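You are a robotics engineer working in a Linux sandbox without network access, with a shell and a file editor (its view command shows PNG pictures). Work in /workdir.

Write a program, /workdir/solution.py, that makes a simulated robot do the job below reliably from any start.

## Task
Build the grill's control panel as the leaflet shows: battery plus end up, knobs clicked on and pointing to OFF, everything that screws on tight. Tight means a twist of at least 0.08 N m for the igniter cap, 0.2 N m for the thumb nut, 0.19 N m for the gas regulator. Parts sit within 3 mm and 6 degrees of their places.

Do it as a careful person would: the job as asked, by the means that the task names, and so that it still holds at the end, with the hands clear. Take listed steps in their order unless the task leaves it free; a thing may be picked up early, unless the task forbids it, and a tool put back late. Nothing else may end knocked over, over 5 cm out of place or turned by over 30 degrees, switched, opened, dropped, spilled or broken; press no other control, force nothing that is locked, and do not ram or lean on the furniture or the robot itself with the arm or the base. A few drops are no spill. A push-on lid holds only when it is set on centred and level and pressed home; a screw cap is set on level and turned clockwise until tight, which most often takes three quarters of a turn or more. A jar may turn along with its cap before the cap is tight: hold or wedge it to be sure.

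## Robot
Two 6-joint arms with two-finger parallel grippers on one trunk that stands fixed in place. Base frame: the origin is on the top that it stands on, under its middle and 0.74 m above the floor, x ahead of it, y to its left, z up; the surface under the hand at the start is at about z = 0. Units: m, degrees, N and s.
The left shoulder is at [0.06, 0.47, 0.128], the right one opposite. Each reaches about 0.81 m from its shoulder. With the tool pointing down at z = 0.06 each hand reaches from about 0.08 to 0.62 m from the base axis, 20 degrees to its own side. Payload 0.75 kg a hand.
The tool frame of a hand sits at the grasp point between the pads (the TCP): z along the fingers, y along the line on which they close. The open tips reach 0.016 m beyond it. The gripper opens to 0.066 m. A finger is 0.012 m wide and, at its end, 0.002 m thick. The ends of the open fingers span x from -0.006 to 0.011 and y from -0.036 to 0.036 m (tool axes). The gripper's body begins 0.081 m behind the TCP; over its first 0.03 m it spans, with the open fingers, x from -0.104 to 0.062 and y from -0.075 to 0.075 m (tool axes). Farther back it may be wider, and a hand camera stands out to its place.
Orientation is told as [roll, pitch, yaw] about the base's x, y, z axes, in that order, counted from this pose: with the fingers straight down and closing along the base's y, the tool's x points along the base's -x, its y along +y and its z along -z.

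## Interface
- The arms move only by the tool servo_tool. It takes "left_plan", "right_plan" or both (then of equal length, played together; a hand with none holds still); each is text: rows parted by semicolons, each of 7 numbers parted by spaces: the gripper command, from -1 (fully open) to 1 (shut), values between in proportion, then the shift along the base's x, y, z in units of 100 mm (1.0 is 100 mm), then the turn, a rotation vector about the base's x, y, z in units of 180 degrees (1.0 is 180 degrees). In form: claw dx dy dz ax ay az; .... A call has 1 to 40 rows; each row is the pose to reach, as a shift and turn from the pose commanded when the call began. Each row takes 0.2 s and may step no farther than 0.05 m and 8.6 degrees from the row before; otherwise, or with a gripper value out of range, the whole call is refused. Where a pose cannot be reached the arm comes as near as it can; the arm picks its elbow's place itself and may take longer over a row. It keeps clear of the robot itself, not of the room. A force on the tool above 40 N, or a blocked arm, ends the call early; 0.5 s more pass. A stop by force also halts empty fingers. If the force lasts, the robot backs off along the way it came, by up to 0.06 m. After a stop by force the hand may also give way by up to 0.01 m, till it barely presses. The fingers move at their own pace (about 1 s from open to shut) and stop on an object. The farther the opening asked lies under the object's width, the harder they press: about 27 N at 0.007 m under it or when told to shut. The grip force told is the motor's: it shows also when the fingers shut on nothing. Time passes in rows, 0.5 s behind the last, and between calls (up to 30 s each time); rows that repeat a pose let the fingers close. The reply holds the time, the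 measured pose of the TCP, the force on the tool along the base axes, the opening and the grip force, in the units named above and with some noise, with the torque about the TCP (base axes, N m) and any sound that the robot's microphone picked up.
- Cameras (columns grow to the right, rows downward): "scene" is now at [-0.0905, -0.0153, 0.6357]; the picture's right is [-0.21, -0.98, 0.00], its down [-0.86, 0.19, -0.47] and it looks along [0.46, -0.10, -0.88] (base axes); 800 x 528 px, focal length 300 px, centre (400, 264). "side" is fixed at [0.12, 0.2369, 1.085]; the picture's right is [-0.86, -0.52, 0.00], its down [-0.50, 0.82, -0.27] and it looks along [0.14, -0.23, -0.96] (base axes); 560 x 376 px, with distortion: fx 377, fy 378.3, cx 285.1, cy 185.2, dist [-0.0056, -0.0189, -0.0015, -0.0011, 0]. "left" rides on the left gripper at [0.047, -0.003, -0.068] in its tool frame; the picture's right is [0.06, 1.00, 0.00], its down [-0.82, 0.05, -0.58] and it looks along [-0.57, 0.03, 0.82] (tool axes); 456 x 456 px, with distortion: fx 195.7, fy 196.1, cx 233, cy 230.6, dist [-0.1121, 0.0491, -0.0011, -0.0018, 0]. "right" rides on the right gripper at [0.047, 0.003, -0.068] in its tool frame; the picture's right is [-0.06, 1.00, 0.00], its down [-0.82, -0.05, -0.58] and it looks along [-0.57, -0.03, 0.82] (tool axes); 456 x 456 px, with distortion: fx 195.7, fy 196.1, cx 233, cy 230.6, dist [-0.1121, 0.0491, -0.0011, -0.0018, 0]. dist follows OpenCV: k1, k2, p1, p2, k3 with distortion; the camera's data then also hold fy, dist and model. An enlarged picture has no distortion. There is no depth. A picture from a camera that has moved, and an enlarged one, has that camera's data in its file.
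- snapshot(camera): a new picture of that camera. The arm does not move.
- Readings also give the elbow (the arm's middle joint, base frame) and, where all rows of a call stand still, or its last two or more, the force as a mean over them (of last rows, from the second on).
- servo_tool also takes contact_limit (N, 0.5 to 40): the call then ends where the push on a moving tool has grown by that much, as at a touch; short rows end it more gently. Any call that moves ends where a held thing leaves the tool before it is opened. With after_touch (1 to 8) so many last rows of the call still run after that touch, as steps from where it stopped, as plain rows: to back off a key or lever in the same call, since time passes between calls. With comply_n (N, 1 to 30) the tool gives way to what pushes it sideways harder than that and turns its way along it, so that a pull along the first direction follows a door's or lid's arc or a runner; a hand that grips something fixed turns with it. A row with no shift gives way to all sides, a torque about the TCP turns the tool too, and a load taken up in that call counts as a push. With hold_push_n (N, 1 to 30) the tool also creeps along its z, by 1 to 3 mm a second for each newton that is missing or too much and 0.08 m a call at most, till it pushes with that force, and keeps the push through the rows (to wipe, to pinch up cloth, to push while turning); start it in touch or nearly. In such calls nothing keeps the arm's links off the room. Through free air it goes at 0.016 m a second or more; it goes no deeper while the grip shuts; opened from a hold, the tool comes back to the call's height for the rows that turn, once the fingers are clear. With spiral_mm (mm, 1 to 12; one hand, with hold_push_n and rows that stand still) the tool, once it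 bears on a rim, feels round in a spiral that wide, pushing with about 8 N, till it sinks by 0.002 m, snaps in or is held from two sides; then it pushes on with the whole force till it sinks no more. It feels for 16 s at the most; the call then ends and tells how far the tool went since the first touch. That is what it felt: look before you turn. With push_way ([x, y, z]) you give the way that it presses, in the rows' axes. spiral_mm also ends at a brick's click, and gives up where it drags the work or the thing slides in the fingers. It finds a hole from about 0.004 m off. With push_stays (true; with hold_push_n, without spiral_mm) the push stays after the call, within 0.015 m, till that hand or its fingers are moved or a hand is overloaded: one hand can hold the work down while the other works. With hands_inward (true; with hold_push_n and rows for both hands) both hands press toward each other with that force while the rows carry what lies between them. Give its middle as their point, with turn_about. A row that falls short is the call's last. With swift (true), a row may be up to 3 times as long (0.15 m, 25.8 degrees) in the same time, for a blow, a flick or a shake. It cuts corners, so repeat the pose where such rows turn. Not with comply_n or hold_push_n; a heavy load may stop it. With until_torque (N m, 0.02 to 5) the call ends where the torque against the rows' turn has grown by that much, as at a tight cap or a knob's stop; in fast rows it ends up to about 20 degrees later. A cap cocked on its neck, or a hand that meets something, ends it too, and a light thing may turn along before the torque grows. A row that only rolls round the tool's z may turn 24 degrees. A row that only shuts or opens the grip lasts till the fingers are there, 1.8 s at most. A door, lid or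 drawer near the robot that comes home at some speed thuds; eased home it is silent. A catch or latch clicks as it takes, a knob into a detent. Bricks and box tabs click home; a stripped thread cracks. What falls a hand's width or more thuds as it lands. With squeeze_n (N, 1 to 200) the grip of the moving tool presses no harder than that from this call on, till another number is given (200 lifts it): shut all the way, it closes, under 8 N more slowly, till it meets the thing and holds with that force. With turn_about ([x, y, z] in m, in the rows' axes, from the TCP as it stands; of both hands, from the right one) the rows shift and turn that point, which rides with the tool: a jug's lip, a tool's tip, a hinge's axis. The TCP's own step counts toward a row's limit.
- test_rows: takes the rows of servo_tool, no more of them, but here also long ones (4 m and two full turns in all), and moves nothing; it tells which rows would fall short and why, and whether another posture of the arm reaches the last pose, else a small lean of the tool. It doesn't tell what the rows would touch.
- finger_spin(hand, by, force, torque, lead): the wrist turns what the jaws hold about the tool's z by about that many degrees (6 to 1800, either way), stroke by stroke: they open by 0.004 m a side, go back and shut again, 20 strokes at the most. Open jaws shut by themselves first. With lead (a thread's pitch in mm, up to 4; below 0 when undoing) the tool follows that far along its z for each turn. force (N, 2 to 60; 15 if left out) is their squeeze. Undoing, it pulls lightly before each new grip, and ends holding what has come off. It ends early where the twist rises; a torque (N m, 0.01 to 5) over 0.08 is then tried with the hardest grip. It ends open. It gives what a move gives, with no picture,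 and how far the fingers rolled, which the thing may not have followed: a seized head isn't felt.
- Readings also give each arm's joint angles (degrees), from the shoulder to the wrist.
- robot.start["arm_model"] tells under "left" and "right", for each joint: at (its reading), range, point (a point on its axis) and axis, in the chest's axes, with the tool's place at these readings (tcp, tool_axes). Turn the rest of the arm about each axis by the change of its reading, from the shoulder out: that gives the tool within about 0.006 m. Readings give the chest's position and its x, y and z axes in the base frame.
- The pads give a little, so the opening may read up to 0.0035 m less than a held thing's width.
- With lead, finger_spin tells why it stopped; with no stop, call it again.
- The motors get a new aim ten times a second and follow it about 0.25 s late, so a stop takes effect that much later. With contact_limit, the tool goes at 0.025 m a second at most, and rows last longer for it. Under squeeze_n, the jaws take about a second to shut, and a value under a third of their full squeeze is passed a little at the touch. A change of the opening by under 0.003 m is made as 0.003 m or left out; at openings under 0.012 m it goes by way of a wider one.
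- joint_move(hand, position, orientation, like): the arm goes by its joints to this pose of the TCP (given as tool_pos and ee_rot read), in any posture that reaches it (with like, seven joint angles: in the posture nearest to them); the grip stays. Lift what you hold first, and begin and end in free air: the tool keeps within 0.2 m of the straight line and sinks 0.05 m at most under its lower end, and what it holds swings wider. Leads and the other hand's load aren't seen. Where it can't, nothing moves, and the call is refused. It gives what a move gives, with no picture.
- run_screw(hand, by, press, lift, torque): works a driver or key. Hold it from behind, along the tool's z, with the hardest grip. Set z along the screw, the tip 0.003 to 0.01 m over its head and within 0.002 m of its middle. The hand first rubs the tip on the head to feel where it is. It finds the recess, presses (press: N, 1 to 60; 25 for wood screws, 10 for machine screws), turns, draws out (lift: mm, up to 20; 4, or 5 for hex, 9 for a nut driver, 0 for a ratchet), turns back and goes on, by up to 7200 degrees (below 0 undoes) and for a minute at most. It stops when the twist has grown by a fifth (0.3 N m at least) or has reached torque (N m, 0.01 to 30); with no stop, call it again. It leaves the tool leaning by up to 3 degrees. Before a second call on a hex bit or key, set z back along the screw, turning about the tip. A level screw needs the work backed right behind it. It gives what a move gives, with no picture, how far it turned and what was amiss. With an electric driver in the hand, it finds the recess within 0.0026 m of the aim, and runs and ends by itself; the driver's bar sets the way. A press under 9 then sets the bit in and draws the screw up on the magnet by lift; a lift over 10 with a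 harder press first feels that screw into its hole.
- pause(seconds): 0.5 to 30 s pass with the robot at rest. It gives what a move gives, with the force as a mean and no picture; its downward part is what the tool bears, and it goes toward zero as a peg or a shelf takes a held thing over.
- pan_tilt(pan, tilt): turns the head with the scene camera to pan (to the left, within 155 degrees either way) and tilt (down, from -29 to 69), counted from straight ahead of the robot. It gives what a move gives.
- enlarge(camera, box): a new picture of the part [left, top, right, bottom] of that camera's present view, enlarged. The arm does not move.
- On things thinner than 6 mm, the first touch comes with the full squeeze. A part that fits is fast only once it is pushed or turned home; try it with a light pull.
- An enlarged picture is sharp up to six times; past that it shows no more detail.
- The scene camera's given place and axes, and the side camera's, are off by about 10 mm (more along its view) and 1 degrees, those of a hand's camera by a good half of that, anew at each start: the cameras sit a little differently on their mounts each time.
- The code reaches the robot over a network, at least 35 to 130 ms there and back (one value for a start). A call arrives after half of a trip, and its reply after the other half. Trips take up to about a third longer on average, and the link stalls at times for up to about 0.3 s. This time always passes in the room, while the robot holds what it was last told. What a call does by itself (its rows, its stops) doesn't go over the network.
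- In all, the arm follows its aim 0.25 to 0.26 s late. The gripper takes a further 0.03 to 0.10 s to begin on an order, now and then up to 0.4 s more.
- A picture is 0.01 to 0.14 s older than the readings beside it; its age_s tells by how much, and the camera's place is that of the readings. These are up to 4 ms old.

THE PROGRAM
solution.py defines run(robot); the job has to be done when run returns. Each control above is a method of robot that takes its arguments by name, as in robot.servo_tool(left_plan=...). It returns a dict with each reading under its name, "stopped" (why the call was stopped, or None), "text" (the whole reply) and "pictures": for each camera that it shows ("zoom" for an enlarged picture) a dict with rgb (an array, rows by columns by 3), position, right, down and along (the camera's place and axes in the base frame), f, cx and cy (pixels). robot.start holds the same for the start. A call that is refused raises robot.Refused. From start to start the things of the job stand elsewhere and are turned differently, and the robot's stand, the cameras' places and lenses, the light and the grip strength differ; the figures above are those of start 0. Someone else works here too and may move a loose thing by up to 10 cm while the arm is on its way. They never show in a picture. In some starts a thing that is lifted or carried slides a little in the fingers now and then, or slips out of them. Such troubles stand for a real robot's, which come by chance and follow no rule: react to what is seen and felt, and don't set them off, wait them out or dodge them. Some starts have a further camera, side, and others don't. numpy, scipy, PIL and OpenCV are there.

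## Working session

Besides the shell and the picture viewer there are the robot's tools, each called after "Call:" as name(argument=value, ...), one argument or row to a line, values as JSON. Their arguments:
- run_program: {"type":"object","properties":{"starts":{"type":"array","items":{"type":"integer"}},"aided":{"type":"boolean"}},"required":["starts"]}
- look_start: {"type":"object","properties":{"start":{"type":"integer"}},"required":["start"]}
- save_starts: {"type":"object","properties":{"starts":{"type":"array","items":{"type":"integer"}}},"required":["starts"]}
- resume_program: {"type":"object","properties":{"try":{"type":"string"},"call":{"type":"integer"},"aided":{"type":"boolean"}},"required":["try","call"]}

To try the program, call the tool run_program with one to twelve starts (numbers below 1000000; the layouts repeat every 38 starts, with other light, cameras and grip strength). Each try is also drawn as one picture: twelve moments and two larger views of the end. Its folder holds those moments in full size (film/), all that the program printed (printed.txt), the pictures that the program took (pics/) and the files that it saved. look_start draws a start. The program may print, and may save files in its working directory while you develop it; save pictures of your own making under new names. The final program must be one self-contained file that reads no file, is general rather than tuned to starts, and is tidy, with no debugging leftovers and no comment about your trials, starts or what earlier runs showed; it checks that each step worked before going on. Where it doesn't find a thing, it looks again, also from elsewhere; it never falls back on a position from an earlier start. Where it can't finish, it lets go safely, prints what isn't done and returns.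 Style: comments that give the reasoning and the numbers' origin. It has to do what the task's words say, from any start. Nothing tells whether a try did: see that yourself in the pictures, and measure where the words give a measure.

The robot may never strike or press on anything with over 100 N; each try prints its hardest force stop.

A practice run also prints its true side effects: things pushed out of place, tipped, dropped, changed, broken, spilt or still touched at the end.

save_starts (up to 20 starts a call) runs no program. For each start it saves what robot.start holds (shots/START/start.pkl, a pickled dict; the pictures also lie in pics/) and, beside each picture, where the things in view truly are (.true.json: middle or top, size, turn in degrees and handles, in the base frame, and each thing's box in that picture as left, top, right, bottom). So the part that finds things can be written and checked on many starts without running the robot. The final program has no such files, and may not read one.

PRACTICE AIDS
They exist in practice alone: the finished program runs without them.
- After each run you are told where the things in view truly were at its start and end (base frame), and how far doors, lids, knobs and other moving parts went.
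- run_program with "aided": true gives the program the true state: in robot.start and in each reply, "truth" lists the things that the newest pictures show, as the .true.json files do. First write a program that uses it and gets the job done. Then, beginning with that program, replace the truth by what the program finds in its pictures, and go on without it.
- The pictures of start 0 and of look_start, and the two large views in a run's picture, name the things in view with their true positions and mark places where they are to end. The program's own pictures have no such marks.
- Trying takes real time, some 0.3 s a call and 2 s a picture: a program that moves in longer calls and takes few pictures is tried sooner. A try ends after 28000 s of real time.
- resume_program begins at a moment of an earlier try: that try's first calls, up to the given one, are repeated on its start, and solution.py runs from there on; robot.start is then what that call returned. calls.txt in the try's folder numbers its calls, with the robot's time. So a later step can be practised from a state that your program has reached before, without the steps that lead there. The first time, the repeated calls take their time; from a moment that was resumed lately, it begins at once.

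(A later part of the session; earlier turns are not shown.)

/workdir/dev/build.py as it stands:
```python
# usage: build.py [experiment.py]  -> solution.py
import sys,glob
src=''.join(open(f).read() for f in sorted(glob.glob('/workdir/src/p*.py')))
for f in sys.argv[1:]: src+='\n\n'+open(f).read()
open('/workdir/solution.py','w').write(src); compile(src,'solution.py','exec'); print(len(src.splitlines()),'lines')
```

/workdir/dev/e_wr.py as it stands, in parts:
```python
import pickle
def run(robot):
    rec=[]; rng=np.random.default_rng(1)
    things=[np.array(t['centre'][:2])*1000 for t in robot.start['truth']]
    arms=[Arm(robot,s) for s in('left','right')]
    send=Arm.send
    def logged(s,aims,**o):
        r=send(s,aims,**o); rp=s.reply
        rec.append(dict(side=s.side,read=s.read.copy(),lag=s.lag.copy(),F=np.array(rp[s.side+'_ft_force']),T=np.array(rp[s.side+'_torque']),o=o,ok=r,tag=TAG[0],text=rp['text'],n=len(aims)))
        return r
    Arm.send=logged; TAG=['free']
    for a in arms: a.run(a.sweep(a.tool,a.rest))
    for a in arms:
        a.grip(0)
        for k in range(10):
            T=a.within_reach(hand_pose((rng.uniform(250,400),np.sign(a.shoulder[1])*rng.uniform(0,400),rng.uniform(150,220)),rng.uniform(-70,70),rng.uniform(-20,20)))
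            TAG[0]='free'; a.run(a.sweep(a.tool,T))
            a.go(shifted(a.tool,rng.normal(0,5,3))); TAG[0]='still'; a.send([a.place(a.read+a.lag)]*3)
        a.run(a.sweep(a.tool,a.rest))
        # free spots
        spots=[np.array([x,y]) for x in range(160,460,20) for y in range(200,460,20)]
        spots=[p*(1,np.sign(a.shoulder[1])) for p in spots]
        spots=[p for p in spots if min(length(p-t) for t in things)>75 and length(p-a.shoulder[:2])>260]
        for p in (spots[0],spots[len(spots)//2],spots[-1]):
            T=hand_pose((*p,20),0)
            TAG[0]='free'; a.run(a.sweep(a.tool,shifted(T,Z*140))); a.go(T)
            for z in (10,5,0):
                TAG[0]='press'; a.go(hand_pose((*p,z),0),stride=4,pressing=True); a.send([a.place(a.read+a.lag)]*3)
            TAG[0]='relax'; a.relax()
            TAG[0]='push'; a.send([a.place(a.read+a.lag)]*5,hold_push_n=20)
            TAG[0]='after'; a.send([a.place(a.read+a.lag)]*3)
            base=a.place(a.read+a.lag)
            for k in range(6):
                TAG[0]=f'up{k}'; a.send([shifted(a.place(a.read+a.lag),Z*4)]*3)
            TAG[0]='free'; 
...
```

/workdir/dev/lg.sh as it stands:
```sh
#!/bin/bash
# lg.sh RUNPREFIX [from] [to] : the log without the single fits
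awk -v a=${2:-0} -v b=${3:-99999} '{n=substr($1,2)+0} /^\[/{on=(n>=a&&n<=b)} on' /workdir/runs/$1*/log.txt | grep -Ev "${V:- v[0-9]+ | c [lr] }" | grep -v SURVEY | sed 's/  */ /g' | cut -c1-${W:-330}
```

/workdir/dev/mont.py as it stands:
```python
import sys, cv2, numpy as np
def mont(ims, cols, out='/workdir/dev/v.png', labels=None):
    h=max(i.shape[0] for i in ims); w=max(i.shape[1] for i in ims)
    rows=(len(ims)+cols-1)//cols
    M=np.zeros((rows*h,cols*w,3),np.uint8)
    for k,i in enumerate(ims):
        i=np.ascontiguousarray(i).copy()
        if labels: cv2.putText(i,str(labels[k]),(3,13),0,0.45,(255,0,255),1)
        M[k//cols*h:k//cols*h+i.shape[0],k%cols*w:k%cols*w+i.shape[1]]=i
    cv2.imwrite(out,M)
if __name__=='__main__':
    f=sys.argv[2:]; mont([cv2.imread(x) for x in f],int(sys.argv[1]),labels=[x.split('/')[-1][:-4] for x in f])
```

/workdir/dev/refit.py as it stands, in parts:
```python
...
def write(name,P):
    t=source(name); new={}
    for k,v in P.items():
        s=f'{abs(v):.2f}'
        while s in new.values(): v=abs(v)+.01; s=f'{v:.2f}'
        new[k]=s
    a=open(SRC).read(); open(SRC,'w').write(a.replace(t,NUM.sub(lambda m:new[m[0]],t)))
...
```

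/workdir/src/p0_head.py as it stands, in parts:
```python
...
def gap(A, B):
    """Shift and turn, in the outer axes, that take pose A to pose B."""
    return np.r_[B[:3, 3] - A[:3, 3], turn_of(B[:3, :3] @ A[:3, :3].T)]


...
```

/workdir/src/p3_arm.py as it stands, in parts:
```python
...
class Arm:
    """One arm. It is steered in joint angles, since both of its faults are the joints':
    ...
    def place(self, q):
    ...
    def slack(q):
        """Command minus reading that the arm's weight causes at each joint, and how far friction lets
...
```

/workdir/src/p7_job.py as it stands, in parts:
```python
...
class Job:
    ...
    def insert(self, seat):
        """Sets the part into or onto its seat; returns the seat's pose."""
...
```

Call:
run_program(
  starts=[0,3],
  aided=true,
)

```text
start 0: the program crashed; ended at 67 s after 39 calls; force stops 1, the hardest at 48 N; side effects: none; picture: runs/038_start0/film.png
truly, at the start (base frame, m): gas manifold middle [0.334, -0.022, 0.036], turned -88.0 degrees; gas valve middle [0.107, 0.174, 0.031], turned -41.0 degrees; knob bezel middle [0.062, 0.322, 0.007], turned -112.0 degrees; gas valve middle [0.218, 0.005, 0.031], turned 135.0 degrees; knob bezel middle [0.258, -0.274, 0.007], turned 110.0 degrees; gas valve middle [0.296, 0.287, 0.031], turned -85.0 degrees; knob bezel middle [0.128, -0.364, 0.007], turned 174.0 degrees; spark igniter middle [0.379, 0.234, 0.026], turned 108.0 degrees; igniter battery middle [0.239, -0.059, 0.025], turned 58.0 degrees; front panel middle [0.515, 0.11, 0.007], turned 82.0 degrees; burner knob middle [0.451, -0.195, 0.013], turned -26.0 degrees; burner knob middle [0.473, -0.383, 0.013], turned -172.0 degrees; burner knob middle [0.311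, -0.393, 0.013], turned 17.0 degrees; thumb nut middle [0.385, -0.269, 0.008], turned 143.0 degrees; thumb nut middle [0.381, -0.533, 0.008], turned 136.0 degrees; igniter cap middle [0.108, 0.005, 0.015], turned -161.0 degrees
truly, at the end (base frame, m): gas manifold middle [0.334, -0.022, 0.036], turned -88.0 degrees; gas valve middle [0.107, 0.174, 0.031], turned -41.0 degrees; knob bezel middle [0.062, 0.322, 0.007], turned -112.0 degrees; gas valve middle [0.218, 0.005, 0.031], turned 135.0 degrees; knob bezel middle [0.258, -0.274, 0.007], turned 110.0 degrees; gas valve middle [0.296, 0.287, 0.031], turned -85.0 degrees; knob bezel middle [0.128, -0.363, 0.007], turned 174.0 degrees; spark igniter middle [0.379, 0.234, 0.026], turned 108.0 degrees; igniter battery middle [0.239, -0.059, 0.025], turned 58.0 degrees; front panel middle [0.515, 0.11, 0.007], turned 82.0 degrees; burner knob middle [0.451, -0.195, 0.013], turned -26.0 degrees; burner knob middle [0.473, -0.383, 0.013], turned -172.0 degrees; burner knob middle [0.311, -0.393, 0.013], turned 17.0 degrees; thumb nut middle [0.385, -0.269, 0.008], turned 143.0 degrees; thumb nut middle [0.381, -0.533, 0.008], turned 136.0 degrees; igniter cap middle [0.108, 0.005, 0.015], turned -161.0 degrees
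Traceback (most recent call last):
  File "solution.py", line 2021, in run
    TAG[0]='press'; a.go(hand_pose((*p,z),0),stride=4,pressing=True); a.send([a.place(a.read+a.lag)]*3)
                    ~~~~^^^^^^^^^^^^^^^^^^^^^^^^^^^^^^^^^^^^^^^^^^^^
  File "solution.py", line 881, in go
    self.run(self.line(self.tool, T), **options)
    ~~~~~~~~^^^^^^^^^^^^^^^^^^^^^^^^^^^^^^^^^^^^
  File "solution.py", line 877, in run
    raise Setback(f"the {self.side} arm fell short: {self.reply['stopped'] or 'out of reach'}")
<run_path>.Setback: the left arm fell short: stopped in row 5 (left hand): the force on the tool passed its limit at 48 N (the readings are from after the stop); the commanded pose is now the measured one

start 3: the program crashed; ended at 65 s after 39 calls; force stops 1, the hardest at 46 N; side effects: none; picture: runs/038_start3/film.png
truly, at the start (base frame, m): gas manifold middle [0.356, 0.017, 0.036], turned -92.0 degrees; gas valve middle [0.462, 0.356, 0.031], turned -64.0 degrees; knob bezel middle [0.195, 0.364, 0.007], turned -90.0 degrees; gas valve middle [0.253, 0.406, 0.031], turned 177.0 degrees; knob bezel middle [0.194, -0.053, 0.007], turned -28.0 degrees; gas valve middle [0.198, 0.529, 0.031], turned -8.0 degrees; knob bezel middle [0.184, 0.035, 0.007], turned -104.0 degrees; spark igniter middle [0.367, 0.265, 0.026], turned 153.0 degrees; igniter battery middle [0.287, -0.251, 0.025], turned 104.0 degrees; front panel middle [0.519, -0.158, 0.007], turned -87.0 degrees; burner knob middle [0.096, -0.24, 0.013], turned 3.0 degrees; burner knob middle [0.329, -0.308, 0.013], turned -169.0 degrees; burner knob middle [0.217, -0.199, 0.013], turned 52.0 degrees; thumb nut middle [0.451, -0.125, 0.008], turned -169.0 degrees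; thumb nut middle [0.295, -0.428, 0.008], turned 138.0 degrees; igniter cap middle [0.228, -0.267, 0.015], turned 134.0 degrees
truly, at the end (base frame, m): gas manifold middle [0.356, 0.017, 0.036], turned -92.0 degrees; gas valve middle [0.462, 0.356, 0.031], turned -64.0 degrees; knob bezel middle [0.195, 0.364, 0.007], turned -90.0 degrees; gas valve middle [0.253, 0.406, 0.031], turned 177.0 degrees; knob bezel middle [0.194, -0.053, 0.007], turned -28.0 degrees; gas valve middle [0.198, 0.529, 0.031], turned -8.0 degrees; knob bezel middle [0.184, 0.035, 0.007], turned -104.0 degrees; spark igniter middle [0.367, 0.265, 0.026], turned 153.0 degrees; igniter battery middle [0.287, -0.251, 0.025], turned 104.0 degrees; front panel middle [0.519, -0.158, 0.007], turned -87.0 degrees; burner knob middle [0.096, -0.24, 0.013], turned 3.0 degrees; burner knob middle [0.329, -0.308, 0.013], turned -169.0 degrees; burner knob middle [0.217, -0.199, 0.013], turned 52.0 degrees; thumb nut middle [0.451, -0.125, 0.008], turned -169.0 degrees; thumb nut middle [0.295, -0.428, 0.008], turned 138.0 degrees; igniter cap middle [0.228, -0.267, 0.015], turned 134.0 degrees
Traceback (most recent call last):
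  File "solution.py", line 2021, in run
    TAG[0]='press'; a.go(hand_pose((*p,z),0),stride=4,pressing=True); a.send([a.place(a.read+a.lag)]*3)
                    ~~~~^^^^^^^^^^^^^^^^^^^^^^^^^^^^^^^^^^^^^^^^^^^^
  File "solution.py", line 881, in go
    self.run(self.line(self.tool, T), **options)
    ~~~~~~~~^^^^^^^^^^^^^^^^^^^^^^^^^^^^^^^^^^^^
  File "solution.py", line 877, in run
    raise Setback(f"the {self.side} arm fell short: {self.reply['stopped'] or 'out of reach'}")
<run_path>.Setback: the left arm fell short: stopped in row 5 (left hand): the force on the tool passed its limit at 46 N (the readings are from after the stop); the commanded pose is now the measured one
```

```bash
cd /workdir && sed -i 's/T=hand_pose((\*p,20),0)/T=hand_pose((*p,30),0)/; s/for z in (10,5,0):/for z in (20,16,12):/' dev/e_wr.py && python3 - <<'EOF'
s=open('/workdir/dev/e_wr.py').read()
s=s.replace("def run(robot):\n    rec=[];","rec=[]\ndef run(robot):\n    try: run2(robot)\n    except Exception as e: print(e)\n    pickle.dump(rec,open('rec.pkl','wb'))\ndef run2(robot):\n    pass;").replace("Z*-40","Z*-24")
open('/workdir/dev/e_wr.py','w').write(s)
EOF
python3 dev/build.py dev/e_wr.py
```

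```text
2039 lines
```

Call:
run_program(
  starts=[0,3],
  aided=true,
)

```text
start 0: the program ran to its end; ended at 255 s after 158 calls; force stops 1, the hardest at 47 N; side effects: cp base is still touched; picture: runs/039_start0/film.png
truly, at the start (base frame, m): gas manifold middle [0.334, -0.022, 0.036], turned -88.0 degrees; gas valve middle [0.107, 0.174, 0.031], turned -41.0 degrees; knob bezel middle [0.062, 0.322, 0.007], turned -112.0 degrees; gas valve middle [0.218, 0.005, 0.031], turned 135.0 degrees; knob bezel middle [0.258, -0.274, 0.007], turned 110.0 degrees; gas valve middle [0.296, 0.287, 0.031], turned -85.0 degrees; knob bezel middle [0.128, -0.364, 0.007], turned 174.0 degrees; spark igniter middle [0.379, 0.234, 0.026], turned 108.0 degrees; igniter battery middle [0.239, -0.059, 0.025], turned 58.0 degrees; front panel middle [0.515, 0.11, 0.007], turned 82.0 degrees; burner knob middle [0.451, -0.195, 0.013], turned -26.0 degrees; burner knob middle [0.473, -0.383, 0.013], turned -172.0 degrees; burner knob middle [0.311, -0.393, 0.013], turned 17.0 degrees; thumb nut middle [0.385, -0.269, 0.008], turned 143.0 degrees; thumb nut middle [0.381, -0.533, 0.008], turned 136.0 degrees; igniter cap middle [0.108, 0.005, 0.015], turned -161.0 degrees
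truly, at the end (base frame, m): gas manifold middle [0.334, -0.022, 0.036], turned -88.0 degrees; gas valve middle [0.107, 0.174, 0.031], turned -41.0 degrees; knob bezel middle [0.062, 0.322, 0.007], turned -112.0 degrees; gas valve middle [0.218, 0.005, 0.031], turned 135.0 degrees; knob bezel middle [0.258, -0.274, 0.007], turned 110.0 degrees; gas valve middle [0.296, 0.287, 0.031], turned -85.0 degrees; knob bezel middle [0.128, -0.363, 0.007], turned 174.0 degrees; spark igniter middle [0.379, 0.234, 0.026], turned 108.0 degrees; igniter battery middle [0.239, -0.059, 0.025], turned 58.0 degrees; front panel middle [0.515, 0.11, 0.007], turned 82.0 degrees; burner knob middle [0.451, -0.195, 0.013], turned -26.0 degrees; burner knob middle [0.473, -0.383, 0.013], turned -172.0 degrees; burner knob middle [0.311, -0.393, 0.013], turned 17.0 degrees; thumb nut middle [0.385, -0.269, 0.008], turned 143.0 degrees; thumb nut middle [0.381, -0.533, 0.008], turned 136.0 degrees; igniter cap middle [0.108, 0.005, 0.015], turned -161.0 degrees
the right arm fell short: stopped in row 7 (right hand): the force on the tool passed its limit at 47 N (the readings are from after the stop); the commanded pose is now the measured one

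start 3: the program ran to its end; ended at 290 s after 194 calls; force stops 1, the hardest at 47 N; side effects: none; picture: runs/039_start3/film.png
truly, at the start (base frame, m): gas manifold middle [0.356, 0.017, 0.036], turned -92.0 degrees; gas valve middle [0.462, 0.356, 0.031], turned -64.0 degrees; knob bezel middle [0.195, 0.364, 0.007], turned -90.0 degrees; gas valve middle [0.253, 0.406, 0.031], turned 177.0 degrees; knob bezel middle [0.194, -0.053, 0.007], turned -28.0 degrees; gas valve middle [0.198, 0.529, 0.031], turned -8.0 degrees; knob bezel middle [0.184, 0.035, 0.007], turned -104.0 degrees; spark igniter middle [0.367, 0.265, 0.026], turned 153.0 degrees; igniter battery middle [0.287, -0.251, 0.025], turned 104.0 degrees; front panel middle [0.519, -0.158, 0.007], turned -87.0 degrees; burner knob middle [0.096, -0.24, 0.013], turned 3.0 degrees; burner knob middle [0.329, -0.308, 0.013], turned -169.0 degrees; burner knob middle [0.217, -0.199, 0.013], turned 52.0 degrees; thumb nut middle [0.451, -0.125, 0.008], turned -169.0 degrees; thumb nut middle [0.295, -0.428, 0.008], turned 138.0 degrees; igniter cap middle [0.228, -0.267, 0.015], turned 134.0 degrees
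truly, at the end (base frame, m): gas manifold middle [0.356, 0.017, 0.036], turned -92.0 degrees; gas valve middle [0.462, 0.356, 0.031], turned -64.0 degrees; knob bezel middle [0.195, 0.364, 0.007], turned -90.0 degrees; gas valve middle [0.253, 0.406, 0.031], turned 177.0 degrees; knob bezel middle [0.194, -0.053, 0.007], turned -28.0 degrees; gas valve middle [0.198, 0.529, 0.031], turned -8.0 degrees; knob bezel middle [0.184, 0.035, 0.007], turned -104.0 degrees; spark igniter middle [0.367, 0.265, 0.026], turned 153.0 degrees; igniter battery middle [0.287, -0.251, 0.025], turned 104.0 degrees; front panel middle [0.519, -0.158, 0.007], turned -87.0 degrees; burner knob middle [0.096, -0.24, 0.013], turned 3.0 degrees; burner knob middle [0.329, -0.308, 0.013], turned -169.0 degrees; burner knob middle [0.217, -0.199, 0.013], turned 52.0 degrees; thumb nut middle [0.451, -0.125, 0.008], turned -169.0 degrees; thumb nut middle [0.295, -0.428, 0.008], turned 138.0 degrees; igniter cap middle [0.228, -0.267, 0.015], turned 134.0 degrees
```

```bash
cd /workdir && cat > dev/t43.py <<'EOF'
import sys,pickle,glob,numpy as np
sys.path.insert(0,'/workdir'); 
exec(''.join(open(f).read() for f in sorted(glob.glob('/workdir/src/p*.py'))))
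np.set_printoptions(precision=2,suppress=True,linewidth=200)
st=pickle.load(open('/workdir/shots/0/start.pkl','rb'))
class R: start=st
arms={s:Arm(R,s) for s in('left','right')}
def jac(a,q): return np.array([gap(a.place(q-e*.05),a.place(q+e*.05))*10 for e in np.eye(6)])*np.repeat((np.degrees(1)/1000,1),3)
for run in sys.argv[1:]:
    rec=pickle.load(open(f'/workdir/runs/{run}/rec.pkl','rb'))
    for r in rec:
        a=arms[r['side']]; r['tau']=jac(a,r['read'])@np.r_[r['F'],r['T']]; r['sag'],r['play']=a.slack(r['read'])
    for side in('left','right'):
      G=[r for r in rec if r['tag'] in('still','press','relax') and r['side']==side and r['ok']]
      print(run,side,len(G))
      for j in range(6):
        A=np.array([[r['tau'][j],r['sag'][j],1] for r in G]); y=np.array([r['lag'][j] for r in G])
        c=np.linalg.lstsq(A,y,rcond=None)[0]; print(' j',j+1,'coef',c.round(3),'sd y',y.std().round(3),'res',(y-A@c).std().round(3),'tau sd',A[:,0].std().round(2))
    if run==sys.argv[1]:
      for r in [r for r in rec if r['side']=='left'][34:56]:
        a=arms['left']; print(r['tag'],a.place(r['read'])[:3,3],'lag',gap(a.place(r['read']),a.place(r['read']+r['lag']))[:3],'F',r['F'],r['T'])
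EOF
OMP_NUM_THREADS=1 python3 dev/t43.py 039_start0 039_start3
```

```text
039_start0 left 32
 j 1 coef [-0.03  0.   -0.05] sd y 0.054 res 0.053 tau sd 0.23
 j 2 coef [-0.17  0.53 -0.31] sd y 0.484 res 0.309 tau sd 2.14
 j 3 coef [-0.13  2.61  0.83] sd y 0.29 res 0.154 tau sd 1.21
 j 4 coef [-0.19  0.    0.11] sd y 0.14 res 0.139 tau sd 0.1
 j 5 coef [-0.17 -0.09 -0.29] sd y 0.351 res 0.314 tau sd 0.93
 j 6 coef [-2.58  0.   -0.06] sd y 0.18 res 0.137 tau sd 0.04
039_start0 right 22
 j 1 coef [-0.17  0.   -0.04] sd y 0.098 res 0.087 tau sd 0.25
 j 2 coef [-0.14  0.21 -0.34] sd y 0.608 res 0.273 tau sd 3.95
 j 3 coef [-0.17  1.91  0.5 ] sd y 0.417 res 0.189 tau sd 1.69
 j 4 coef [ 0.21  0.   -0.12] sd y 0.238 res 0.236 tau sd 0.11
 j 5 coef [-0.46 -3.42 -0.23] sd y 0.672 res 0.346 tau sd 1.22
 j 6 coef [-2.48  0.    0.07] sd y 0.254 res 0.241 tau sd 0.03
free [179.8 199.9  29.7] lag [ 0.79 -1.11  1.37] F [ 1.  -0.3  3.1] [0.18 0.03 0.01]
press [179.7 199.8  20.1] lag [ 0.89 -0.99  0.95] F [-0.2 -1.3  4.1] [ 0.23  0.02 -0.03]
press [179.7 200.   19.9] lag [ 0.89 -1.19  1.15] F [ 0.1 -0.6  3.8] [0.18 0.02 0.01]
press [180.  199.8  15.9] lag [ 0.84 -0.87  1.15] F [-1.3 -0.4  5.3] [ 0.18  0.03 -0.06]
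press [180.  199.8  15.9] lag [ 0.84 -0.87  1.15] F [-0.3  1.   8.2] [ 0.14  0.07 -0.06]
press [180.  199.9  15.8] lag [ 0.47 -1.12 -2.76] F [-2.1  5.1 21.4] [ 0.29  0.27 -0.05]
press [180.  199.9  15.8] lag [ 0.47 -1.12 -2.76] F [-2.1  4.9 22.5] [ 0.29  0.29 -0.06]
relax [180.  199.9  15.9] lag [ 0.48 -1.23  0.95] F [-1.2  3.1 10.7] [ 0.02  0.11 -0.11]
push [180.  199.9  15.9] lag [ 0.48 -1.23  1.05] F [-1.8  4.  14.6] [ 0.05  0.16 -0.04]
after [180.  199.9  15.9] lag [ 0.48 -1.23  1.05] F [-2.5  2.9 13.8] [ 0.12  0.13 -0.07]
up0 [179.8 200.5  16. ] lag [ 0.68 -1.83  4.95] F [0.6 0.3 1.2] [-0.14 -0.1   0.02]
up1 [178.5 203.2  16. ] lag [ 1.98 -4.53  8.95] F [ 0.6 -1.1 -2.7] [-0.21 -0.1  -0.01]
up2 [178.2 204.2  17.7] lag [ 2.28 -5.53 11.25] F [-0.5  0.3 -4.8] [-0.13 -0.06 -0.05]
up3 [178.  204.7  22. ] lag [ 2.48 -6.03 10.95] F [-0.5  0.  -4.9] [-0.15 -0.08 -0.06]
up4 [178.  204.2  25.6] lag [ 2.48 -5.53 11.35] F [ 1.  -1.5 -5.1] [-0.15 -0.08 -0.02]
up5 [177.7 204.6  29.7] lag [ 2.78 -5.93 11.25] F [-0.5 -0.1 -4.8] [-0.15 -0.11  0.03]
free [179.7 200.3 166. ] lag [ 1.31 -2.5  12.72] F [ 0.4 -1.  -4. ] [-0.17  0.    0.01]
free [179.2 200.4 163.4] lag [0. 0. 0.] F [-1.4  2.4 -3.6] [-0.12 -0.13  0.02]
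stopped [179.6 200.4 163.6] lag [-0.4  0.  -0.2] F [ 0.2 -0.4 -0.7] [0.03 0.07 0.03]
free [182.1 197.4 174.4] lag [-1.    0.2   2.99] F [ 0.6 -2.1 -4. ] [-0.13  0.   -0.01]
free [379.1 319.5 171.8] lag [ 3.6  -0.73  3.37] F [-6.2  2.3 -2.8] [-0.03 -0.16 -0.01]
free [380.8 320.5  31. ] lag [ 0.6  -1.26  0.89] F [ 1.1 -0.8  3.1] [0.02 0.16 0.04]
039_start3 left 32
 j 1 coef [ 0.08  0.   -0.07] sd y 0.197 res 0.196 tau sd 0.26
 j 2 coef [-0.18  0.59 -0.2 ] sd y 0.519 res 0.326 tau sd 2.04
 j 3 coef [-0.09  2.9   1.02] sd y 0.29 res 0.183 tau sd 1.19
 j 4 coef [0.74 0.   0.19] sd y 0.183 res 0.166 tau sd 0.1
 j 5 coef [-0.21 -0.84 -0.33] sd y 0.395 res 0.338 tau sd 1.0
 j 6 coef [-5.3   0.   -0.11] sd y 0.286 res 0.215 tau sd 0.04
039_start3 right 32
 j 1 coef [-0.15  0.    0.  ] sd y 0.119 res 0.115 tau sd 0.2
 j 2 coef [-0.11 -0.35 -0.74] sd y 0.382 res 0.303 tau sd 1.94
 j 3 coef [-0.14  0.47 -0.18] sd y 0.284 res 0.199 tau sd 1.4
 j 4 coef [ 0.15  0.   -0.09] sd y 0.151 res 0.15 tau sd 0.09
 j 5 coef [-0.13 -0.32 -0.03] sd y 0.253 res 0.234 tau sd 0.74
 j 6 coef [-1.37  0.    0.13] sd y 0.236 res 0.229 tau sd 0.04
```

```bash
cd /workdir && for r in runs/037_start*; do echo "== $r"; awk '/ ALIGN /{n++} /PICK/{k=$3" "$4} / aligned /{al=$0} /spiral_mm/{s=$0; sub(/.*spiral_mm.: 3}/,"",s); t=al; sub(/.*TRUE/,"",t); print $1,k,"|",t,"|",substr(s,1,20), substr(s,index(s,"touch")+8,45)}' $r/log.txt | sed 's/  */ /g' | cut -c1-200; done
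```

```text
== runs/037_start10
[427] igniter left | [133. 0. 57.] foot 31 yaw 1 tilt 0 | {'the left tool we '[0.0002, -0.0004, -0.0008]'}
== runs/037_start11
== runs/037_start12
[145] valve left | [ 6.8 7.3 67. ] foot 36 yaw 0 tilt 0 | {'the left tool we '[0.0009, 0.0004, -0.0002]'}
== runs/037_start2
[401] thumb nut | [-110. 0.1 80. ] foot 72 yaw 93 tilt 0 | (left hand): it sa '[-0.0013, 0.0016, -0.006]'}
[822] knob right | [-57. -1. 98.] foot 85 yaw 0 tilt 1 | (right hand): it s '[0.0, 0.002, -0.0014]', 'heard': 'snap'}
[985] knob right | [64. -1.9 97. ] foot 84 yaw 0 tilt 1 | {'the right tool w '[-0.0029, 0.0027, 0.0002]'}
[990] knob right | [64. -1.9 97. ] foot 84 yaw 0 tilt 1 | {'the right tool w '[-0.0001, -0.0002, -0.0001]'}
== runs/037_start4
[121] valve left | [-56. 8. 65.] foot 34 yaw 0 tilt 0 | {'the left tool we '[-0.0002, 0.0008, -0.0001]'}
[857] valve left | [ 6. 8. 65.] foot 34 yaw 0 tilt 1 | {'the left tool we '[0.0001, 0.0003, -0.0005]', 'stops so far': 
== runs/037_start6
[796] battery left | [126. -1. 98.] foot 71 yaw -103 tilt 13 | {'the left tool we '[-0.0002, 0.0025, -0.0056]'}
[801] battery left | [126. -1. 98.] foot 71 yaw -103 tilt 13 | {'the left tool we '[0.0008, -0.0001, -0.0038]'}
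[816] battery left | [125. 0. 105.] foot 78 yaw -103 tilt 15 | (left hand): it sa '[0.0005, -0.0003, -0.0332]'}
[852] igniter cap | [130. 1. 91.] foot 76 yaw 45 tilt 1 | (right hand): it s '[-0.0001, -0.004, -0.0062]'}
== runs/037_start8
[926] battery right | [129. 0.3 97. ] foot 72 yaw 120 tilt 1 | {'the right tool w '[0.0037, 0.0028, -0.0023]'}
== runs/037_start9
[139] valve left | [ 5.1 7.9 65. ] foot 34 yaw 0 tilt 0 | {'the left tool we '[-0.0005, -0.0018, -0.0005]'}
[838] knob left | [-55. 2. 98.] foot 85 yaw 0 tilt 0 | (left hand): it sa '[0.0014, -0.0007, -0.0012]', 'heard': 'snap'
```

```bash
cd /workdir && for r in runs/037_start*; do echo "== $r"; grep -E "SETBACK" $r/log.txt | sed 's/  */ /g; s/(the readings.*//' | cut -c1-170; done
```

```text
== runs/037_start10
[186] SETBACK the valve does not sit in its place TRUE [ 6. 7. 51.] foot 20 yaw 0 tilt 0
[433] SETBACK no hand can take the panel TRUE [133. 0. 46.] foot 20 yaw 1 tilt 0
[482] SETBACK no hand can take the panel TRUE [133. 0. 46.] foot 20 yaw 1 tilt 0
[531] SETBACK no hand can take the panel TRUE [133. 0. 46.] foot 20 yaw 1 tilt 0
[579] SETBACK no hand can take the panel TRUE [133. 0. 46.] foot 20 yaw 1 tilt 0
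[627] SETBACK no hand can take the panel TRUE [133. 0. 46.] foot 20 yaw 1 tilt 0
[678] SETBACK no hand can take the panel TRUE [133. 0. 46.] foot 20 yaw 1 tilt 0
[726] SETBACK no hand can take the panel TRUE [133. 0. 46.] foot 20 yaw 1 tilt 0
[775] SETBACK no hand can take the panel TRUE [133. 0. 46.] foot 20 yaw 1 tilt 0
== runs/037_start11
[662] SETBACK the left arm stopped: stopped in row 5 (left hand): the held thing left the tool; the commanded pose is now the measured one TRUE [278. -72. 7.] foot 0 yaw 
[897] SETBACK the knob does not sit in its place TRUE [67. 0. 86.] foot 73 yaw 1 tilt 0
[954] SETBACK the knob does not sit in its place TRUE [67. 0. 86.] foot 73 yaw 0 tilt 0
[1039] SETBACK the battery does not sit in its place TRUE [134. 0. 55.] foot 30 yaw 166 tilt 0
[1088] SETBACK the battery does not show in the fingers TRUE [134. 0. 55.] foot 30 yaw 163 tilt 0
[1136] SETBACK the fingers did not close on the battery as expected TRUE [134. 0. 55.] foot 30 yaw 163 tilt 0
[1198] SETBACK the battery does not sit in its place TRUE [134. 0. 55.] foot 30 yaw 103 tilt 0
== runs/037_start12
[151] SETBACK the valve does not show in its seat TRUE [ 4.3 12.6 51. ] foot 17 yaw 0 tilt 13
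[248] SETBACK the left arm fell short: stopped in row 7 (left hand): the arm was blocked; the commanded pose is now the measured one TRUE [ 11.7 -13.3 80. ] foot 46 yaw 0
[317] SETBACK the valve has turned in the fingers TRUE [ 4.2 1.6 54. ] foot 20 yaw 0 tilt 14
[423] SETBACK the left arm fell short: stopped in row 8 (left hand): the arm was blocked; the commanded pose is now the measured one TRUE [ 4.7 6.5 51. ] foot 20 yaw 1 ti
[523] SETBACK the valve has turned in the fingers TRUE [ 5.1 0.5 55. ] foot 20 yaw 0 tilt 15
[625] SETBACK the left arm fell short: stopped in row 7 (left hand): the arm was blocked; the commanded pose is now the measured one TRUE [ 5.2 1.5 54. ] foot 20 yaw 0 ti
[633] SETBACK the valve is not where it was TRUE [-263.9 120.2 31. ] foot 0 yaw 17 tilt 0
[730] SETBACK the left arm fell short: stopped in row 8 (left hand): the arm was blocked; the commanded pose is now the measured one TRUE [ 4.6 5.5 52. ] foot 20 yaw 0 ti
[738] SETBACK the valve is not where it was TRUE [-273.6 95.1 18. ] foot 0 yaw -14 tilt 90
== runs/037_start2
[205] SETBACK the valve does not sit in its place TRUE [66.9 8.2 51. ] foot 20 yaw 0 tilt 0
[860] SETBACK the knob does not sit in its place TRUE [ 4. 0.1 81. ] foot 68 yaw 0 tilt 0
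[910] SETBACK the knob does not sit in its place TRUE [ 4. 0.1 81. ] foot 68 yaw 0 tilt 0
[1043] SETBACK the battery does not sit in its place TRUE [132. 0.3 55. ] foot 30 yaw -10 tilt 0
== runs/037_start4
[127] SETBACK the valve does not show in its seat TRUE [-65. 7. 54.] foot 21 yaw -1 tilt 19
[206] SETBACK the left arm fell short: stopped in row 6 (left hand): the force on the tool passed its limit at 42 N 
[334] SETBACK the valve has turned in the fingers TRUE [-49. 12. 83.] foot 48 yaw -2 tilt 21
[466] SETBACK the left arm fell short: stopped in row 6 (left hand): the force on the tool passed its limit at 40 N 
[596] SETBACK the valve does not show in the fingers TRUE [-56. 1. 54.] foot 20 yaw 0 tilt 14
[727] SETBACK the left arm fell short: stopped in row 4 (left hand): the force on the tool passed its limit at 41 N 
[901] SETBACK the left arm fell short: stopped in row 8 (left hand): the held thing left the tool; the commanded pose is now the measured one TRUE [68. 6. 51.] foot 20 ya
[1064] SETBACK the thumb nut is not where it was TRUE [-217. -103. 8.] foot 0 yaw 14 tilt 0
[1202] SETBACK the right arm fell short: stopped in row 4 (right hand): the held thing left the tool; the commanded pose is now the measured one TRUE [ 360. -219. 8.] foo
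[1646] SETBACK the right arm fell short: stopped in row 3 (right hand): the force on the tool passed its limit at 40 N 
[1813] SETBACK the left arm fell short: out of reach 
[1853] SETBACK the left arm fell short: out of reach 
== runs/037_start6
[232] SETBACK the igniter does not sit in its place TRUE [132. 1. 46.] foot 20 yaw 0 tilt 0
== runs/037_start8
[156] SETBACK the valve does not sit in its place TRUE [65.8 6.3 51. ] foot 20 yaw 0 tilt 0
[500] SETBACK the thumb nut cannot be brought to its seat TRUE [ 466.5 -136.9 8. ] foot 0 yaw 164 tilt 0
[932] SETBACK the battery does not sit in its place TRUE [132. -0.7 55. ] foot 30 yaw 121 tilt 0
[973] SETBACK the right arm fell short: stopped in row 5 (right hand): the force on the tool passed its limit at 41 N 
[1030] SETBACK the battery does not sit in its place TRUE [132. -0.7 55. ] foot 30 yaw -90 tilt 0
[1078] SETBACK the battery does not sit in its place TRUE [132. -0.7 55. ] foot 30 yaw 59 tilt 0
[1124] SETBACK the battery does not sit in its place TRUE [132. -0.7 55. ] foot 30 yaw -150 tilt 0
[1169] SETBACK the battery does not sit in its place TRUE [131. -0.7 55. ] foot 30 yaw 0 tilt 0
== runs/037_start9
[173] SETBACK the valve does not sit in its place TRUE [67.1 6.8 51. ] foot 20 yaw -1 tilt 0
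[551] SETBACK the thumb nut cannot be brought to its seat TRUE [ 61.9 -61.1 8. ] foot 0 yaw -123 tilt 0
```

```bash
cd /workdir && V=" v[0-9]+ " W=230 dev/lg.sh 037_start12 136 151; echo; V=" v[0-9]+ " W=230 dev/lg.sh 037_start4 114 127;  echo; V=" v[0-9]+ " W=230 dev/lg.sh 037_start10 420 432
```

```text
[136] held True [-0.7 -0.1 -1.1 0.3 -0.2 0.1] w 21.3 true-est [ 0.9 -0.5 1.6] 0
[137] c l 9 at [328.9 23.1 61. ] cmd-read [ 1.8 -2.3 -0.1 -0.2 -1.8 -0. ] F [ 2.2 -3.9 1.2] w 21.3 el 64.0
[138] c l 10 at [328.6 24.3 61.7] cmd-read [ 2.7 -3.9 4.5 -0.7 -2. -0.2] F [-0.9 2. -3.3] w 21.3 el 64.2
[139] c l 10 at [329.2 21.1 71. ] cmd-read [ 2.4 -2.7 -0.2 -0.5 -1.8 0.3] F [-1.3 2.9 0.1] w 21.3 el 63.1
[140] c l 6 at [330.1 22.3 67.2] cmd-read [ 2.4 -1.9 -3.8 0. -1.4 -0. ] F [ 2.1 -1.1 1.9] w 21.3 el 63.8
[140] hover [ 0.7 -0.5 17. -0.2 -0.3 0.5]
[140] aligned [ 0.7 -0.5 17. -0.2 -0.3 0.5] hold-nominal [-0.7 -0.1 -1.1 0.3 -0.2 0.1] TRUE [ 6.8 7.3 67. ] foot 36 yaw 0 tilt 0
[141] c l 6 at [329.4 22.2 61.6] cmd-read [ 2. -1.9 -10.1 0.2 -1.4 -0.1] F [ 0.9 -1.2 14.5] w 21.3 el 64.4
[141] lowered 11.33 [-0.2 -0.6 11.3 -0.2 0.1 -0.1] F [ 0.9 -1.2 14.5]
[142] c l 8 at [329.5 22.3 69. ] cmd-read [ 2.9 -4.4 10.5 -1.4 -2.6 0.1] F [-0.6 1.6 -4.1] w 21.3 el 62.9
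[143] c l 4 at [330.4 22.9 62.8] cmd-read [ 1.3 -3.5 10.6 -1.2 -2.2 -0.2] F [ 6.8 -10.7 -1.5] w 21.3 el 64.2
[144] c l 2 at [330.4 23. 62.9] cmd-read [ 1.3 -3.6 10.5 -1.2 -2.2 -0.3] F [ 5.4 -8.1 -2.1] w 21.3 el 64.2
[145] ! servo_tool {'hold_push_n': 10, 'push_way': [-0.135, 0.229, -0.964], 'spiral_mm': 3} {'the left tool went since the first touch': '[0.0009, 0.0004, -0.0002]'}
[145] c l 5 at [329.5 25.5 51.3] cmd-read [ 2.2 -6.1 22.1 2.4 -1. 2. ] F [-4.4 -3.5 5. ] w 21.3 el 71.4
[145] pushed z 52.4 F [-4.4 -3.5 5. ]
[146] c l 5 at [330.2 24.4 50.8] cmd-read [ 2. -7.2 12.8 2.6 -0.9 1.8] F [-8.5 1.7 15.4] w 21.3 el 65.2
[146] lowered 0.54 [-0. 1.1 0.5 0.4 0.1 0.1] F [-8.5 1.7 15.4]
[147] c l 2 at [330.2 24.5 50.8] cmd-read [ 0.8 -4.7 14.4 3. -0.5 1.7] F [-6.8 -0.3 14.3] w 21.3 el 65.0
[148] c l 1 at [334.9 29.3 47.1] cmd-read [-3.9 -9.5 18.1 2.1 -0.7 1.1] F [-3.8 -2.1 11.6] w 31.9 el 64.9
[149] c l 7 at [346.3 45.1 86.7] cmd-read [-15. -26.7 48.1 -1.9 -2. -0.8] F [ 1.7 -2.7 -4.5] w 31.2 el 60.0
[151] SETBACK the valve does not show in its seat TRUE [ 4.3 12.6 51. ] foot 17 yaw 0 tilt 13
[151] RECOVER

[114] c l 8 at [300.4 196. 71.6] cmd-read [ 2.1 -2.2 -1.6 0.1 0.4 -0. ] F [ 0.6 -1.4 3. ] w 23.1 el 110.3
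[115] held True [ 0.6 0. -0.1 -0. -0. -0.1] w 23.1 true-est [0.9 1.5 2. ] 0
[116] c l 5 at [299.1 195.2 66.4] cmd-read [ 1.7 -2.2 -1. -0.1 0.3 -0.2] F [0.1 0.7 1.8] w 23.1 el 110.4
[116] hover [-0.2 -0.4 15.4 0.1 0.2 0. ]
[116] aligned [-0.2 -0.4 15.4 0.1 0.2 0. ] hold-nominal [ 0.6 0. -0.1 -0. -0. -0.1] TRUE [-56. 8. 65.] foot 34 yaw 0 tilt 0
[117] c l 6 at [299.4 194.5 61.9] cmd-read [ 1.8 -0.8 -8.5 0.3 0.2 -0.2] F [-3.6 3.4 20.8] w 23.1 el 111.1
[117] lowered 10.89 [ 0.3 -1.3 10.9 -0.3 -0. 0.1] F [-3.6 3.4 20.8]
[118] c l 8 at [298.6 195.8 68.4] cmd-read [ 5. -4.6 9.9 -1. -0.7 0. ] F [-0.2 0.3 -6. ] w 23.1 el 110.6
[119] c l 5 at [299.4 196.1 66.1] cmd-read [ 2.7 -2.2 -0.4 -0.1 0. 0.1] F [-1.5 1.4 0.8] w 23.1 el 110.5
[120] c l 2 at [299.4 196.1 66. ] cmd-read [ 2.7 -2.2 -0.3 -0.1 0. 0.1] F [-1.8 1.3 0.8] w 23.1 el 110.5
[121] ! servo_tool {'hold_push_n': 10, 'push_way': [-0.285, 0.336, -0.898], 'spiral_mm': 3} {'the left tool went since the first touch': '[-0.0002, 0.0008, -0.0001]'}
[121] c l 5 at [296.9 197.1 51.9] cmd-read [ 5.2 -3.2 13.8 2.7 1.4 0.4] F [ 10. -20.9 3.9] w 23.1 el 114.8
[121] pushed z 52.99 F [ 10. -20.9 3.9]
[122] c l 4 at [297.2 196.7 51.7] cmd-read [ 6.2 -4.7 7.1 3.5 2.1 0.5] F [-1. -7.5 14.8] w 23.1 el 112.8
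[122] lowered 0.65 [-0.4 0.7 0.6 -0.4 -0.5 -0.1] F [-1. -7.5 14.8]
[123] c l 2 at [297.2 196.7 51.7] cmd-read [ 5.5 -3.8 11.8 2.9 1.6 0.5] F [ 2.9 -12.7 8. ] w 23.1 el 112.7
[124] c l 1 at [296.1 201.9 48.6] cmd-read [ 6.6 -9. 14.9 1.9 1.3 0.4] F [ 3.9 -11.1 4.3] w 34.7 el 113.3
[125] c l 7 at [295. 216.5 95.3] cmd-read [ 7.6 -23.5 28.8 -0.8 -0.7 0. ] F [ 0.2 -0.9 -4.5] w 33.2 el 109.9
[127] SETBACK the valve does not show in its seat TRUE [-65. 7. 54.] foot 21 yaw -1 tilt 19
[127] RECOVER

[420] c l 5 at [352.9 5.8 71.9] cmd-read [ 0.7 -1.9 5.5 -1.7 0.3 0.2] F [ 5.4 -8.9 1.3] w 19.7 el 49.4
[421] c l 8 at [352.6 6.4 75.9] cmd-read [ 0. -3.2 10.3 -2.3 0.1 0.1] F [ 6. -8.4 0.2] w 19.7 el 48.7
[422] c l 8 at [352.7 5.7 78.5] cmd-read [ 0.5 -3.2 12.5 -2.3 -0.4 -0.2] F [ 8. -13.2 1. ] w 19.7 el 48.7
[422] hover [-0.2 0.5 10.8 0.1 0.3 0.2]
[422] aligned [-0.2 0.5 10.8 0.1 0.3 0.2] hold-nominal [-0.6 0. 0.2 -0.2 0.4 -0.5] TRUE [133. 0. 57.] foot 31 yaw 1 tilt 0
[423] c l 7 at [353.3 5.4 73.9] cmd-read [-0.3 -3.2 -0.9 -1.5 0.3 -0.2] F [-1.5 1.6 1.5] w 19.7 el 50.3
[423] lowered 6.28 [ 0.9 -0.1 6.3 -0.3 -0.3 -0.2] F [-1.5 1.6 1.5]
[424] c l 6 at [352.8 5. 83.9] cmd-read [ 0. -3.8 5. -1.8 0.3 0.1] F [-3.1 4.9 -1.9] w 19.7 el 48.0
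[425] c l 4 at [352.8 4.6 81.8] cmd-read [ 0.1 -1.4 -1.3 -1.4 0.6 -0. ] F [ 1.7 -3.2 3.5] w 19.7 el 48.4
[426] c l 2 at [352.7 4.6 81.5] cmd-read [ 0.2 -1.4 -1. -1.4 0.5 -0. ] F [ 2.3 -3.2 2. ] w 19.7 el 48.4
[427] ! servo_tool {'hold_push_n': 10, 'push_way': [-0.105, 0.169, -0.98], 'spiral_mm': 3} {'the left tool went since the first touch': '[0.0002, -0.0004, -0.0008]'}
[427] c l 5 at [352.9 6.1 67.1] cmd-read [ 0. -2.9 13.4 -0.4 1. -0.3] F [ 5.9 -8.9 12.3] w 19.7 el 53.3
[427] pushed z 68.64 F [ 5.9 -8.9 12.3]
[428] c l 5 at [353.2 5.6 67. ] cmd-read [ 0.1 -3.6 4.7 0.5 1.4 -0.6] F [-4.3 8.7 15.1] w 19.7 el 51.6
[428] lowered -0.62 [ 0. 0.1 -0.6 -0.4 -0.2 0.1] F [-4.3 8.7 15.1]
[429] c l 2 at [353.2 5.7 67. ] cmd-read [-0.1 -3.2 8. 0.1 1.2 -0.4] F [-2.2 4.2 11.2] w 19.7 el 51.5
[430] c l 1 at [352.8 5.4 67.1] cmd-read [ 0.3 -2.9 7.9 0.1 1.1 -0.4] F [ 0.9 -1.1 -0.6] w 30.9 el 51.5
[431] c l 5 at [350.3 10.4 77.7] cmd-read [ 2.7 -7.9 38.6 -2.7 -0.5 -0. ] F [-0.2 0.6 -4.7] w 30.9 el 49.5
```

```bash
cd /workdir && cat dev/ins.py dev/sv.py dev/t40.py; V=" c [lr] " W=200 dev/lg.sh 037_start8 915 932
```

```text
import sys,glob,re
for f in sorted(glob.glob(f'/workdir/runs/{sys.argv[1]}*/log.txt')):
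    L=[re.sub(' +',' ',l.strip()) for l in open(f)]; kind=None; row=[]
    for i,l in enumerate(L):
        if 'PICK' in l: kind=l.split('PICK ')[1][:5]
        m=re.search(r'lowered (\S+) (\[.*?\])',l)
        if m:
            row.append(f"{kind}:{float(m[1]):.0f}")
            if float(m[1])>2.5 and len(sys.argv)>2:
                al=[x for x in L[:i] if 'aligned' in x][-1]; sp=[x for x in L[i:i+8] if 'spiral' in x]
                print('  ',kind,al.split('hold')[0].split('aligned')[1],al.split('TRUE')[-1][:22] if 'TRUE' in al else '','low',m[2],sp and sp[0].split('None')[-1][:150])
    print(f.split('/')[-2],*row)
# sv.py RUN cols n1 n2 ... : overlay pictures of logged fits
import sys,pickle,glob,cv2,numpy as np
sys.path.insert(0,'/workdir/dev')
from mont import mont
run=glob.glob(f'/workdir/runs/{sys.argv[1]}*')[0]; ims=[]; lab=[]
for n in sys.argv[3:]:
    raw=n.endswith('r'); n=n.rstrip('r')
    im=cv2.imread(f'{run}/views/{n}.jpg'); d=pickle.load(open(f'{run}/views/{n}.pkl','rb'))
    if not raw:
        for a,ok in zip(d['px'],d['ok']): cv2.circle(im,(int(a[0]*16),int(a[1]*16)),9,(0,255,0) if ok else (255,0,255),-1,cv2.LINE_AA,4)
    ims.append(im); lab.append(f"{n} {d['who']} {d['sup']:.2f}")
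mont(ims,int(sys.argv[2]),labels=lab)
import sys,glob,re,numpy as np,collections
num=lambda s:np.array(re.findall(r'-?\d+\.?\d*',s),float)
seat={'valve':20,'ignit':20,'panel':45,'thumb':59,'bezel':53,'knob ':68,'batte':30,'regul':40}
for f in sorted(sum([glob.glob(f'/workdir/runs/{a}*/log.txt') for a in sys.argv[1:]],[])):
    row=[];kind=None
    for l in open(f):
        if 'PICK' in l: kind=l.split('PICK ')[1][:5]; kind='cap' if 'igniter cap' in l else kind
        if 'aligned' in l and 'TRUE' in l:
            a=num(l.split('aligned')[1].split('hold')[0]); h=num(l.split('nominal')[1].split('TRUE')[0]); foot=float(l.split('foot ')[1].split()[0])
            row.append(f"{kind[:3]} {a[2]-(foot-seat.get(kind,62)):.1f}/{h[2]:.1f}")
    print(f.split('/')[-2],' | '.join(row))
[916] v260 sight_held sup 0.48 129 moved [-0.4 -0.2 0.3 -0. -0.2 -0. ]
[916] v261 sight_held sup 0.89 137 moved [36.3 -0.6 16.2 0.4 52.8 0.2]
[916] held True [-0. -0.3 -1.7 0.3 -0.2 0.6] w 12.3 true-est [-3. -1.6 3.4] 6
[917] v262 sight_work sup 0.7 784 moved [-3.1 2.7 0.3 -0. -0. 0.4]
[918] v263 sight_seat sup 0.43 271 moved [-0.2 0.5 -0. 0. -0. 0. ]
[920] v264 sight_held sup 0.92 137 moved [ 0. -0. 0.1 0. 0.1 0. ]
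[920] v265 sight_held sup 0.92 137 moved [35.4 -0. 13.4 0. 48.1 0. ]
[920] held True [-0. -0.3 -1.5 0.3 -0.1 0.6] w 12.3 true-est [-2.8 -1.9 2.9] 1
[921] hover [ 0.5 0.2 44.8 -0.1 -0.1 -0.1]
[921] aligned [ 0.5 0.2 44.8 -0.1 -0.1 -0.1] hold-nominal [-0. -0.3 -1.5 0.3 -0.1 0.6] TRUE [129. 0.3 97. ] foot 72 yaw 120 tilt 1
[922] lowered 44.39 [ 2.7 3.6 44.4 1.3 -1.3 -0.1] F [ 0.4 0.9 18.6]
[926] ! servo_tool {'hold_push_n': 10, 'push_way': [-0.2, -0.193, -0.961], 'spiral_mm': 3} {'the right tool went since the first touch': '[0.0037, 0.0028, -0.0023]'}
[926] pushed z 88.77 F [-5.3 -6.1 15.6]
[927] lowered 0.68 [ 1.4 2.1 0.7 0.3 -0.2 0.4] F [-10.4 -11.2 21.7]
[931] v266 sight_work sup 0.73 745 moved [-3.2 1.8 -1.3 0.1 0.2 0.3]
[932] v267 inspect sup 0.45 76 moved [-0.2 -0.3 -0.8 0.1 -0.1 -0. ]
[932] v268 inspect sup 0.92 88 moved [-0. -0.1 -0.3 0. -0. -0. ]
[932] v269 inspect sup 0.59 94 moved [-0.1 -0.2 -2.4 0.1 -0.1 -0. ]
[932] v270 inspect sup 0.93 88 moved [ 0. 0. 0.6 0.1 -0.1 -0. ]
[932] v271 inspect sup 0.44 86 moved [ 0. -0.2 -4.9 -0.1 0.3 0. ]
[932] inspected [-0. 0. 4.6 0.1 0.1 0. ] misfit 0.12
[932] SETBACK the battery does not sit in its place TRUE [132. -0.7 55. ] foot 30 yaw 121 tilt 0
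[932] RECOVER
```

```bash
cd /workdir && python3 dev/sv.py 037_start8 3 264 264r 263 268 268r 266 && python3 dev/t40.py 037
```

```text
037_start10 val 1.3/2.1 | val 1.3/-0.4 | val 1.7/-1.2 | val 1.2/-0.9 | ign -0.2/0.2
037_start11 val 1.3/-1.4 | val 4.2/0.1 | val 1.8/-1.1 | ign 2.1/2.1 | pan 3.8/-0.8 | thu 2.7/-0.5 | thu 1.8/-0.3 | bez 3.0/-0.4 | bez 0.4/-0.1 | bez -4.4/-0.1 | kno 1.9/-0.4 | kno 2.9/-0.0 | kno 1.5/4.4 | bat 3.6/-2.1 | bat 4.2/-1.9 | bat 4.4/1.0 | cap -2.5/-0.0
037_start12 val 0.9/-1.0 | val 1.0/-1.1
037_start2 val 1.3/-1.0 | val 1.0/-0.9 | val 1.5/-2.2 | val 2.5/-0.8 | ign 2.1/-0.4 | pan 3.3/0.1 | thu 2.1/-0.6 | thu 3.9/-1.4 | bez 0.5/-1.6 | bez 1.1/1.8 | bez 2.0/-1.4 | kno 3.0/0.2 | kno 2.1/-0.4 | kno 3.4/-1.5 | kno 2.9/-1.7 | bat 3.5/-0.5 | bat 4.6/-1.0 | cap -0.3/-0.8
037_start4 val 1.4/-0.1 | val 16.0/-2.1 | val 0.6/-0.2 | val 1.1/-1.7 | val 1.9/0.6 | ign 0.5/-0.4 | pan 5.7/5.5 | thu 2.8/-0.5 | thu 0.8/-0.3 | bez 0.0/-0.9 | bez 1.1/-0.8 | bez 1.5/-0.4 | kno 2.4/0.2 | kno 0.7/-0.8 | kno 0.5/-1.0 | bat 2.0/-1.5 | cap -2.1/0.0
037_start6 val 1.2/-1.3 | val 1.7/-0.4 | val 0.9/3.7 | ign 2.8/-0.7 | ign 3.1/0.1 | pan 8.0/1.4 | thu 2.3/0.5 | thu 1.6/-2.0 | bez 1.6/-1.3 | bez 0.3/-0.7 | bez -0.5/-0.3 | kno 1.5/-0.8 | kno 2.1/4.3 | kno -0.6/-0.7 | bat 3.8/1.5 | bat -4.8/-0.7 | cap 0.4/0.5
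037_start8 val 0.8/1.7 | val -2.0/-1.3 | val 1.2/-3.8 | val 2.9/-0.1 | ign 2.3/-1.4 | pan 1.6/-1.0 | thu 3.1/-1.3 | thu 1.4/-0.9 | bez 2.0/-2.7 | bez 1.6/0.6 | bez 0.7/-0.0 | kno 2.4/-0.2 | kno 3.6/-1.0 | kno 3.5/-1.0 | bat 2.8/-1.5 | bat 5.5/-0.7 | bat 6.0/0.9 | bat 4.6/-1.7 | bat 6.3/-1.3 | bat 6.4/-1.2 | bat 6.5/-0.6 | cap -0.7/-0.9
037_start9 val 1.2/-1.5 | val 2.0/-1.1 | val 1.1/-0.8 | val 3.5/-0.6 | ign 3.1/-0.2 | pan 3.0/-2.2 | thu 2.4/0.4 | thu 0.1/0.4 | bez 2.3/-0.6 | bez 1.9/-0.6 | bez 1.6/0.4 | kno 2.0/-0.9 | kno 1.2/-0.2 | kno 1.6/-0.2 | bat 4.0/-7.7 | cap -3.0/-0.9
```

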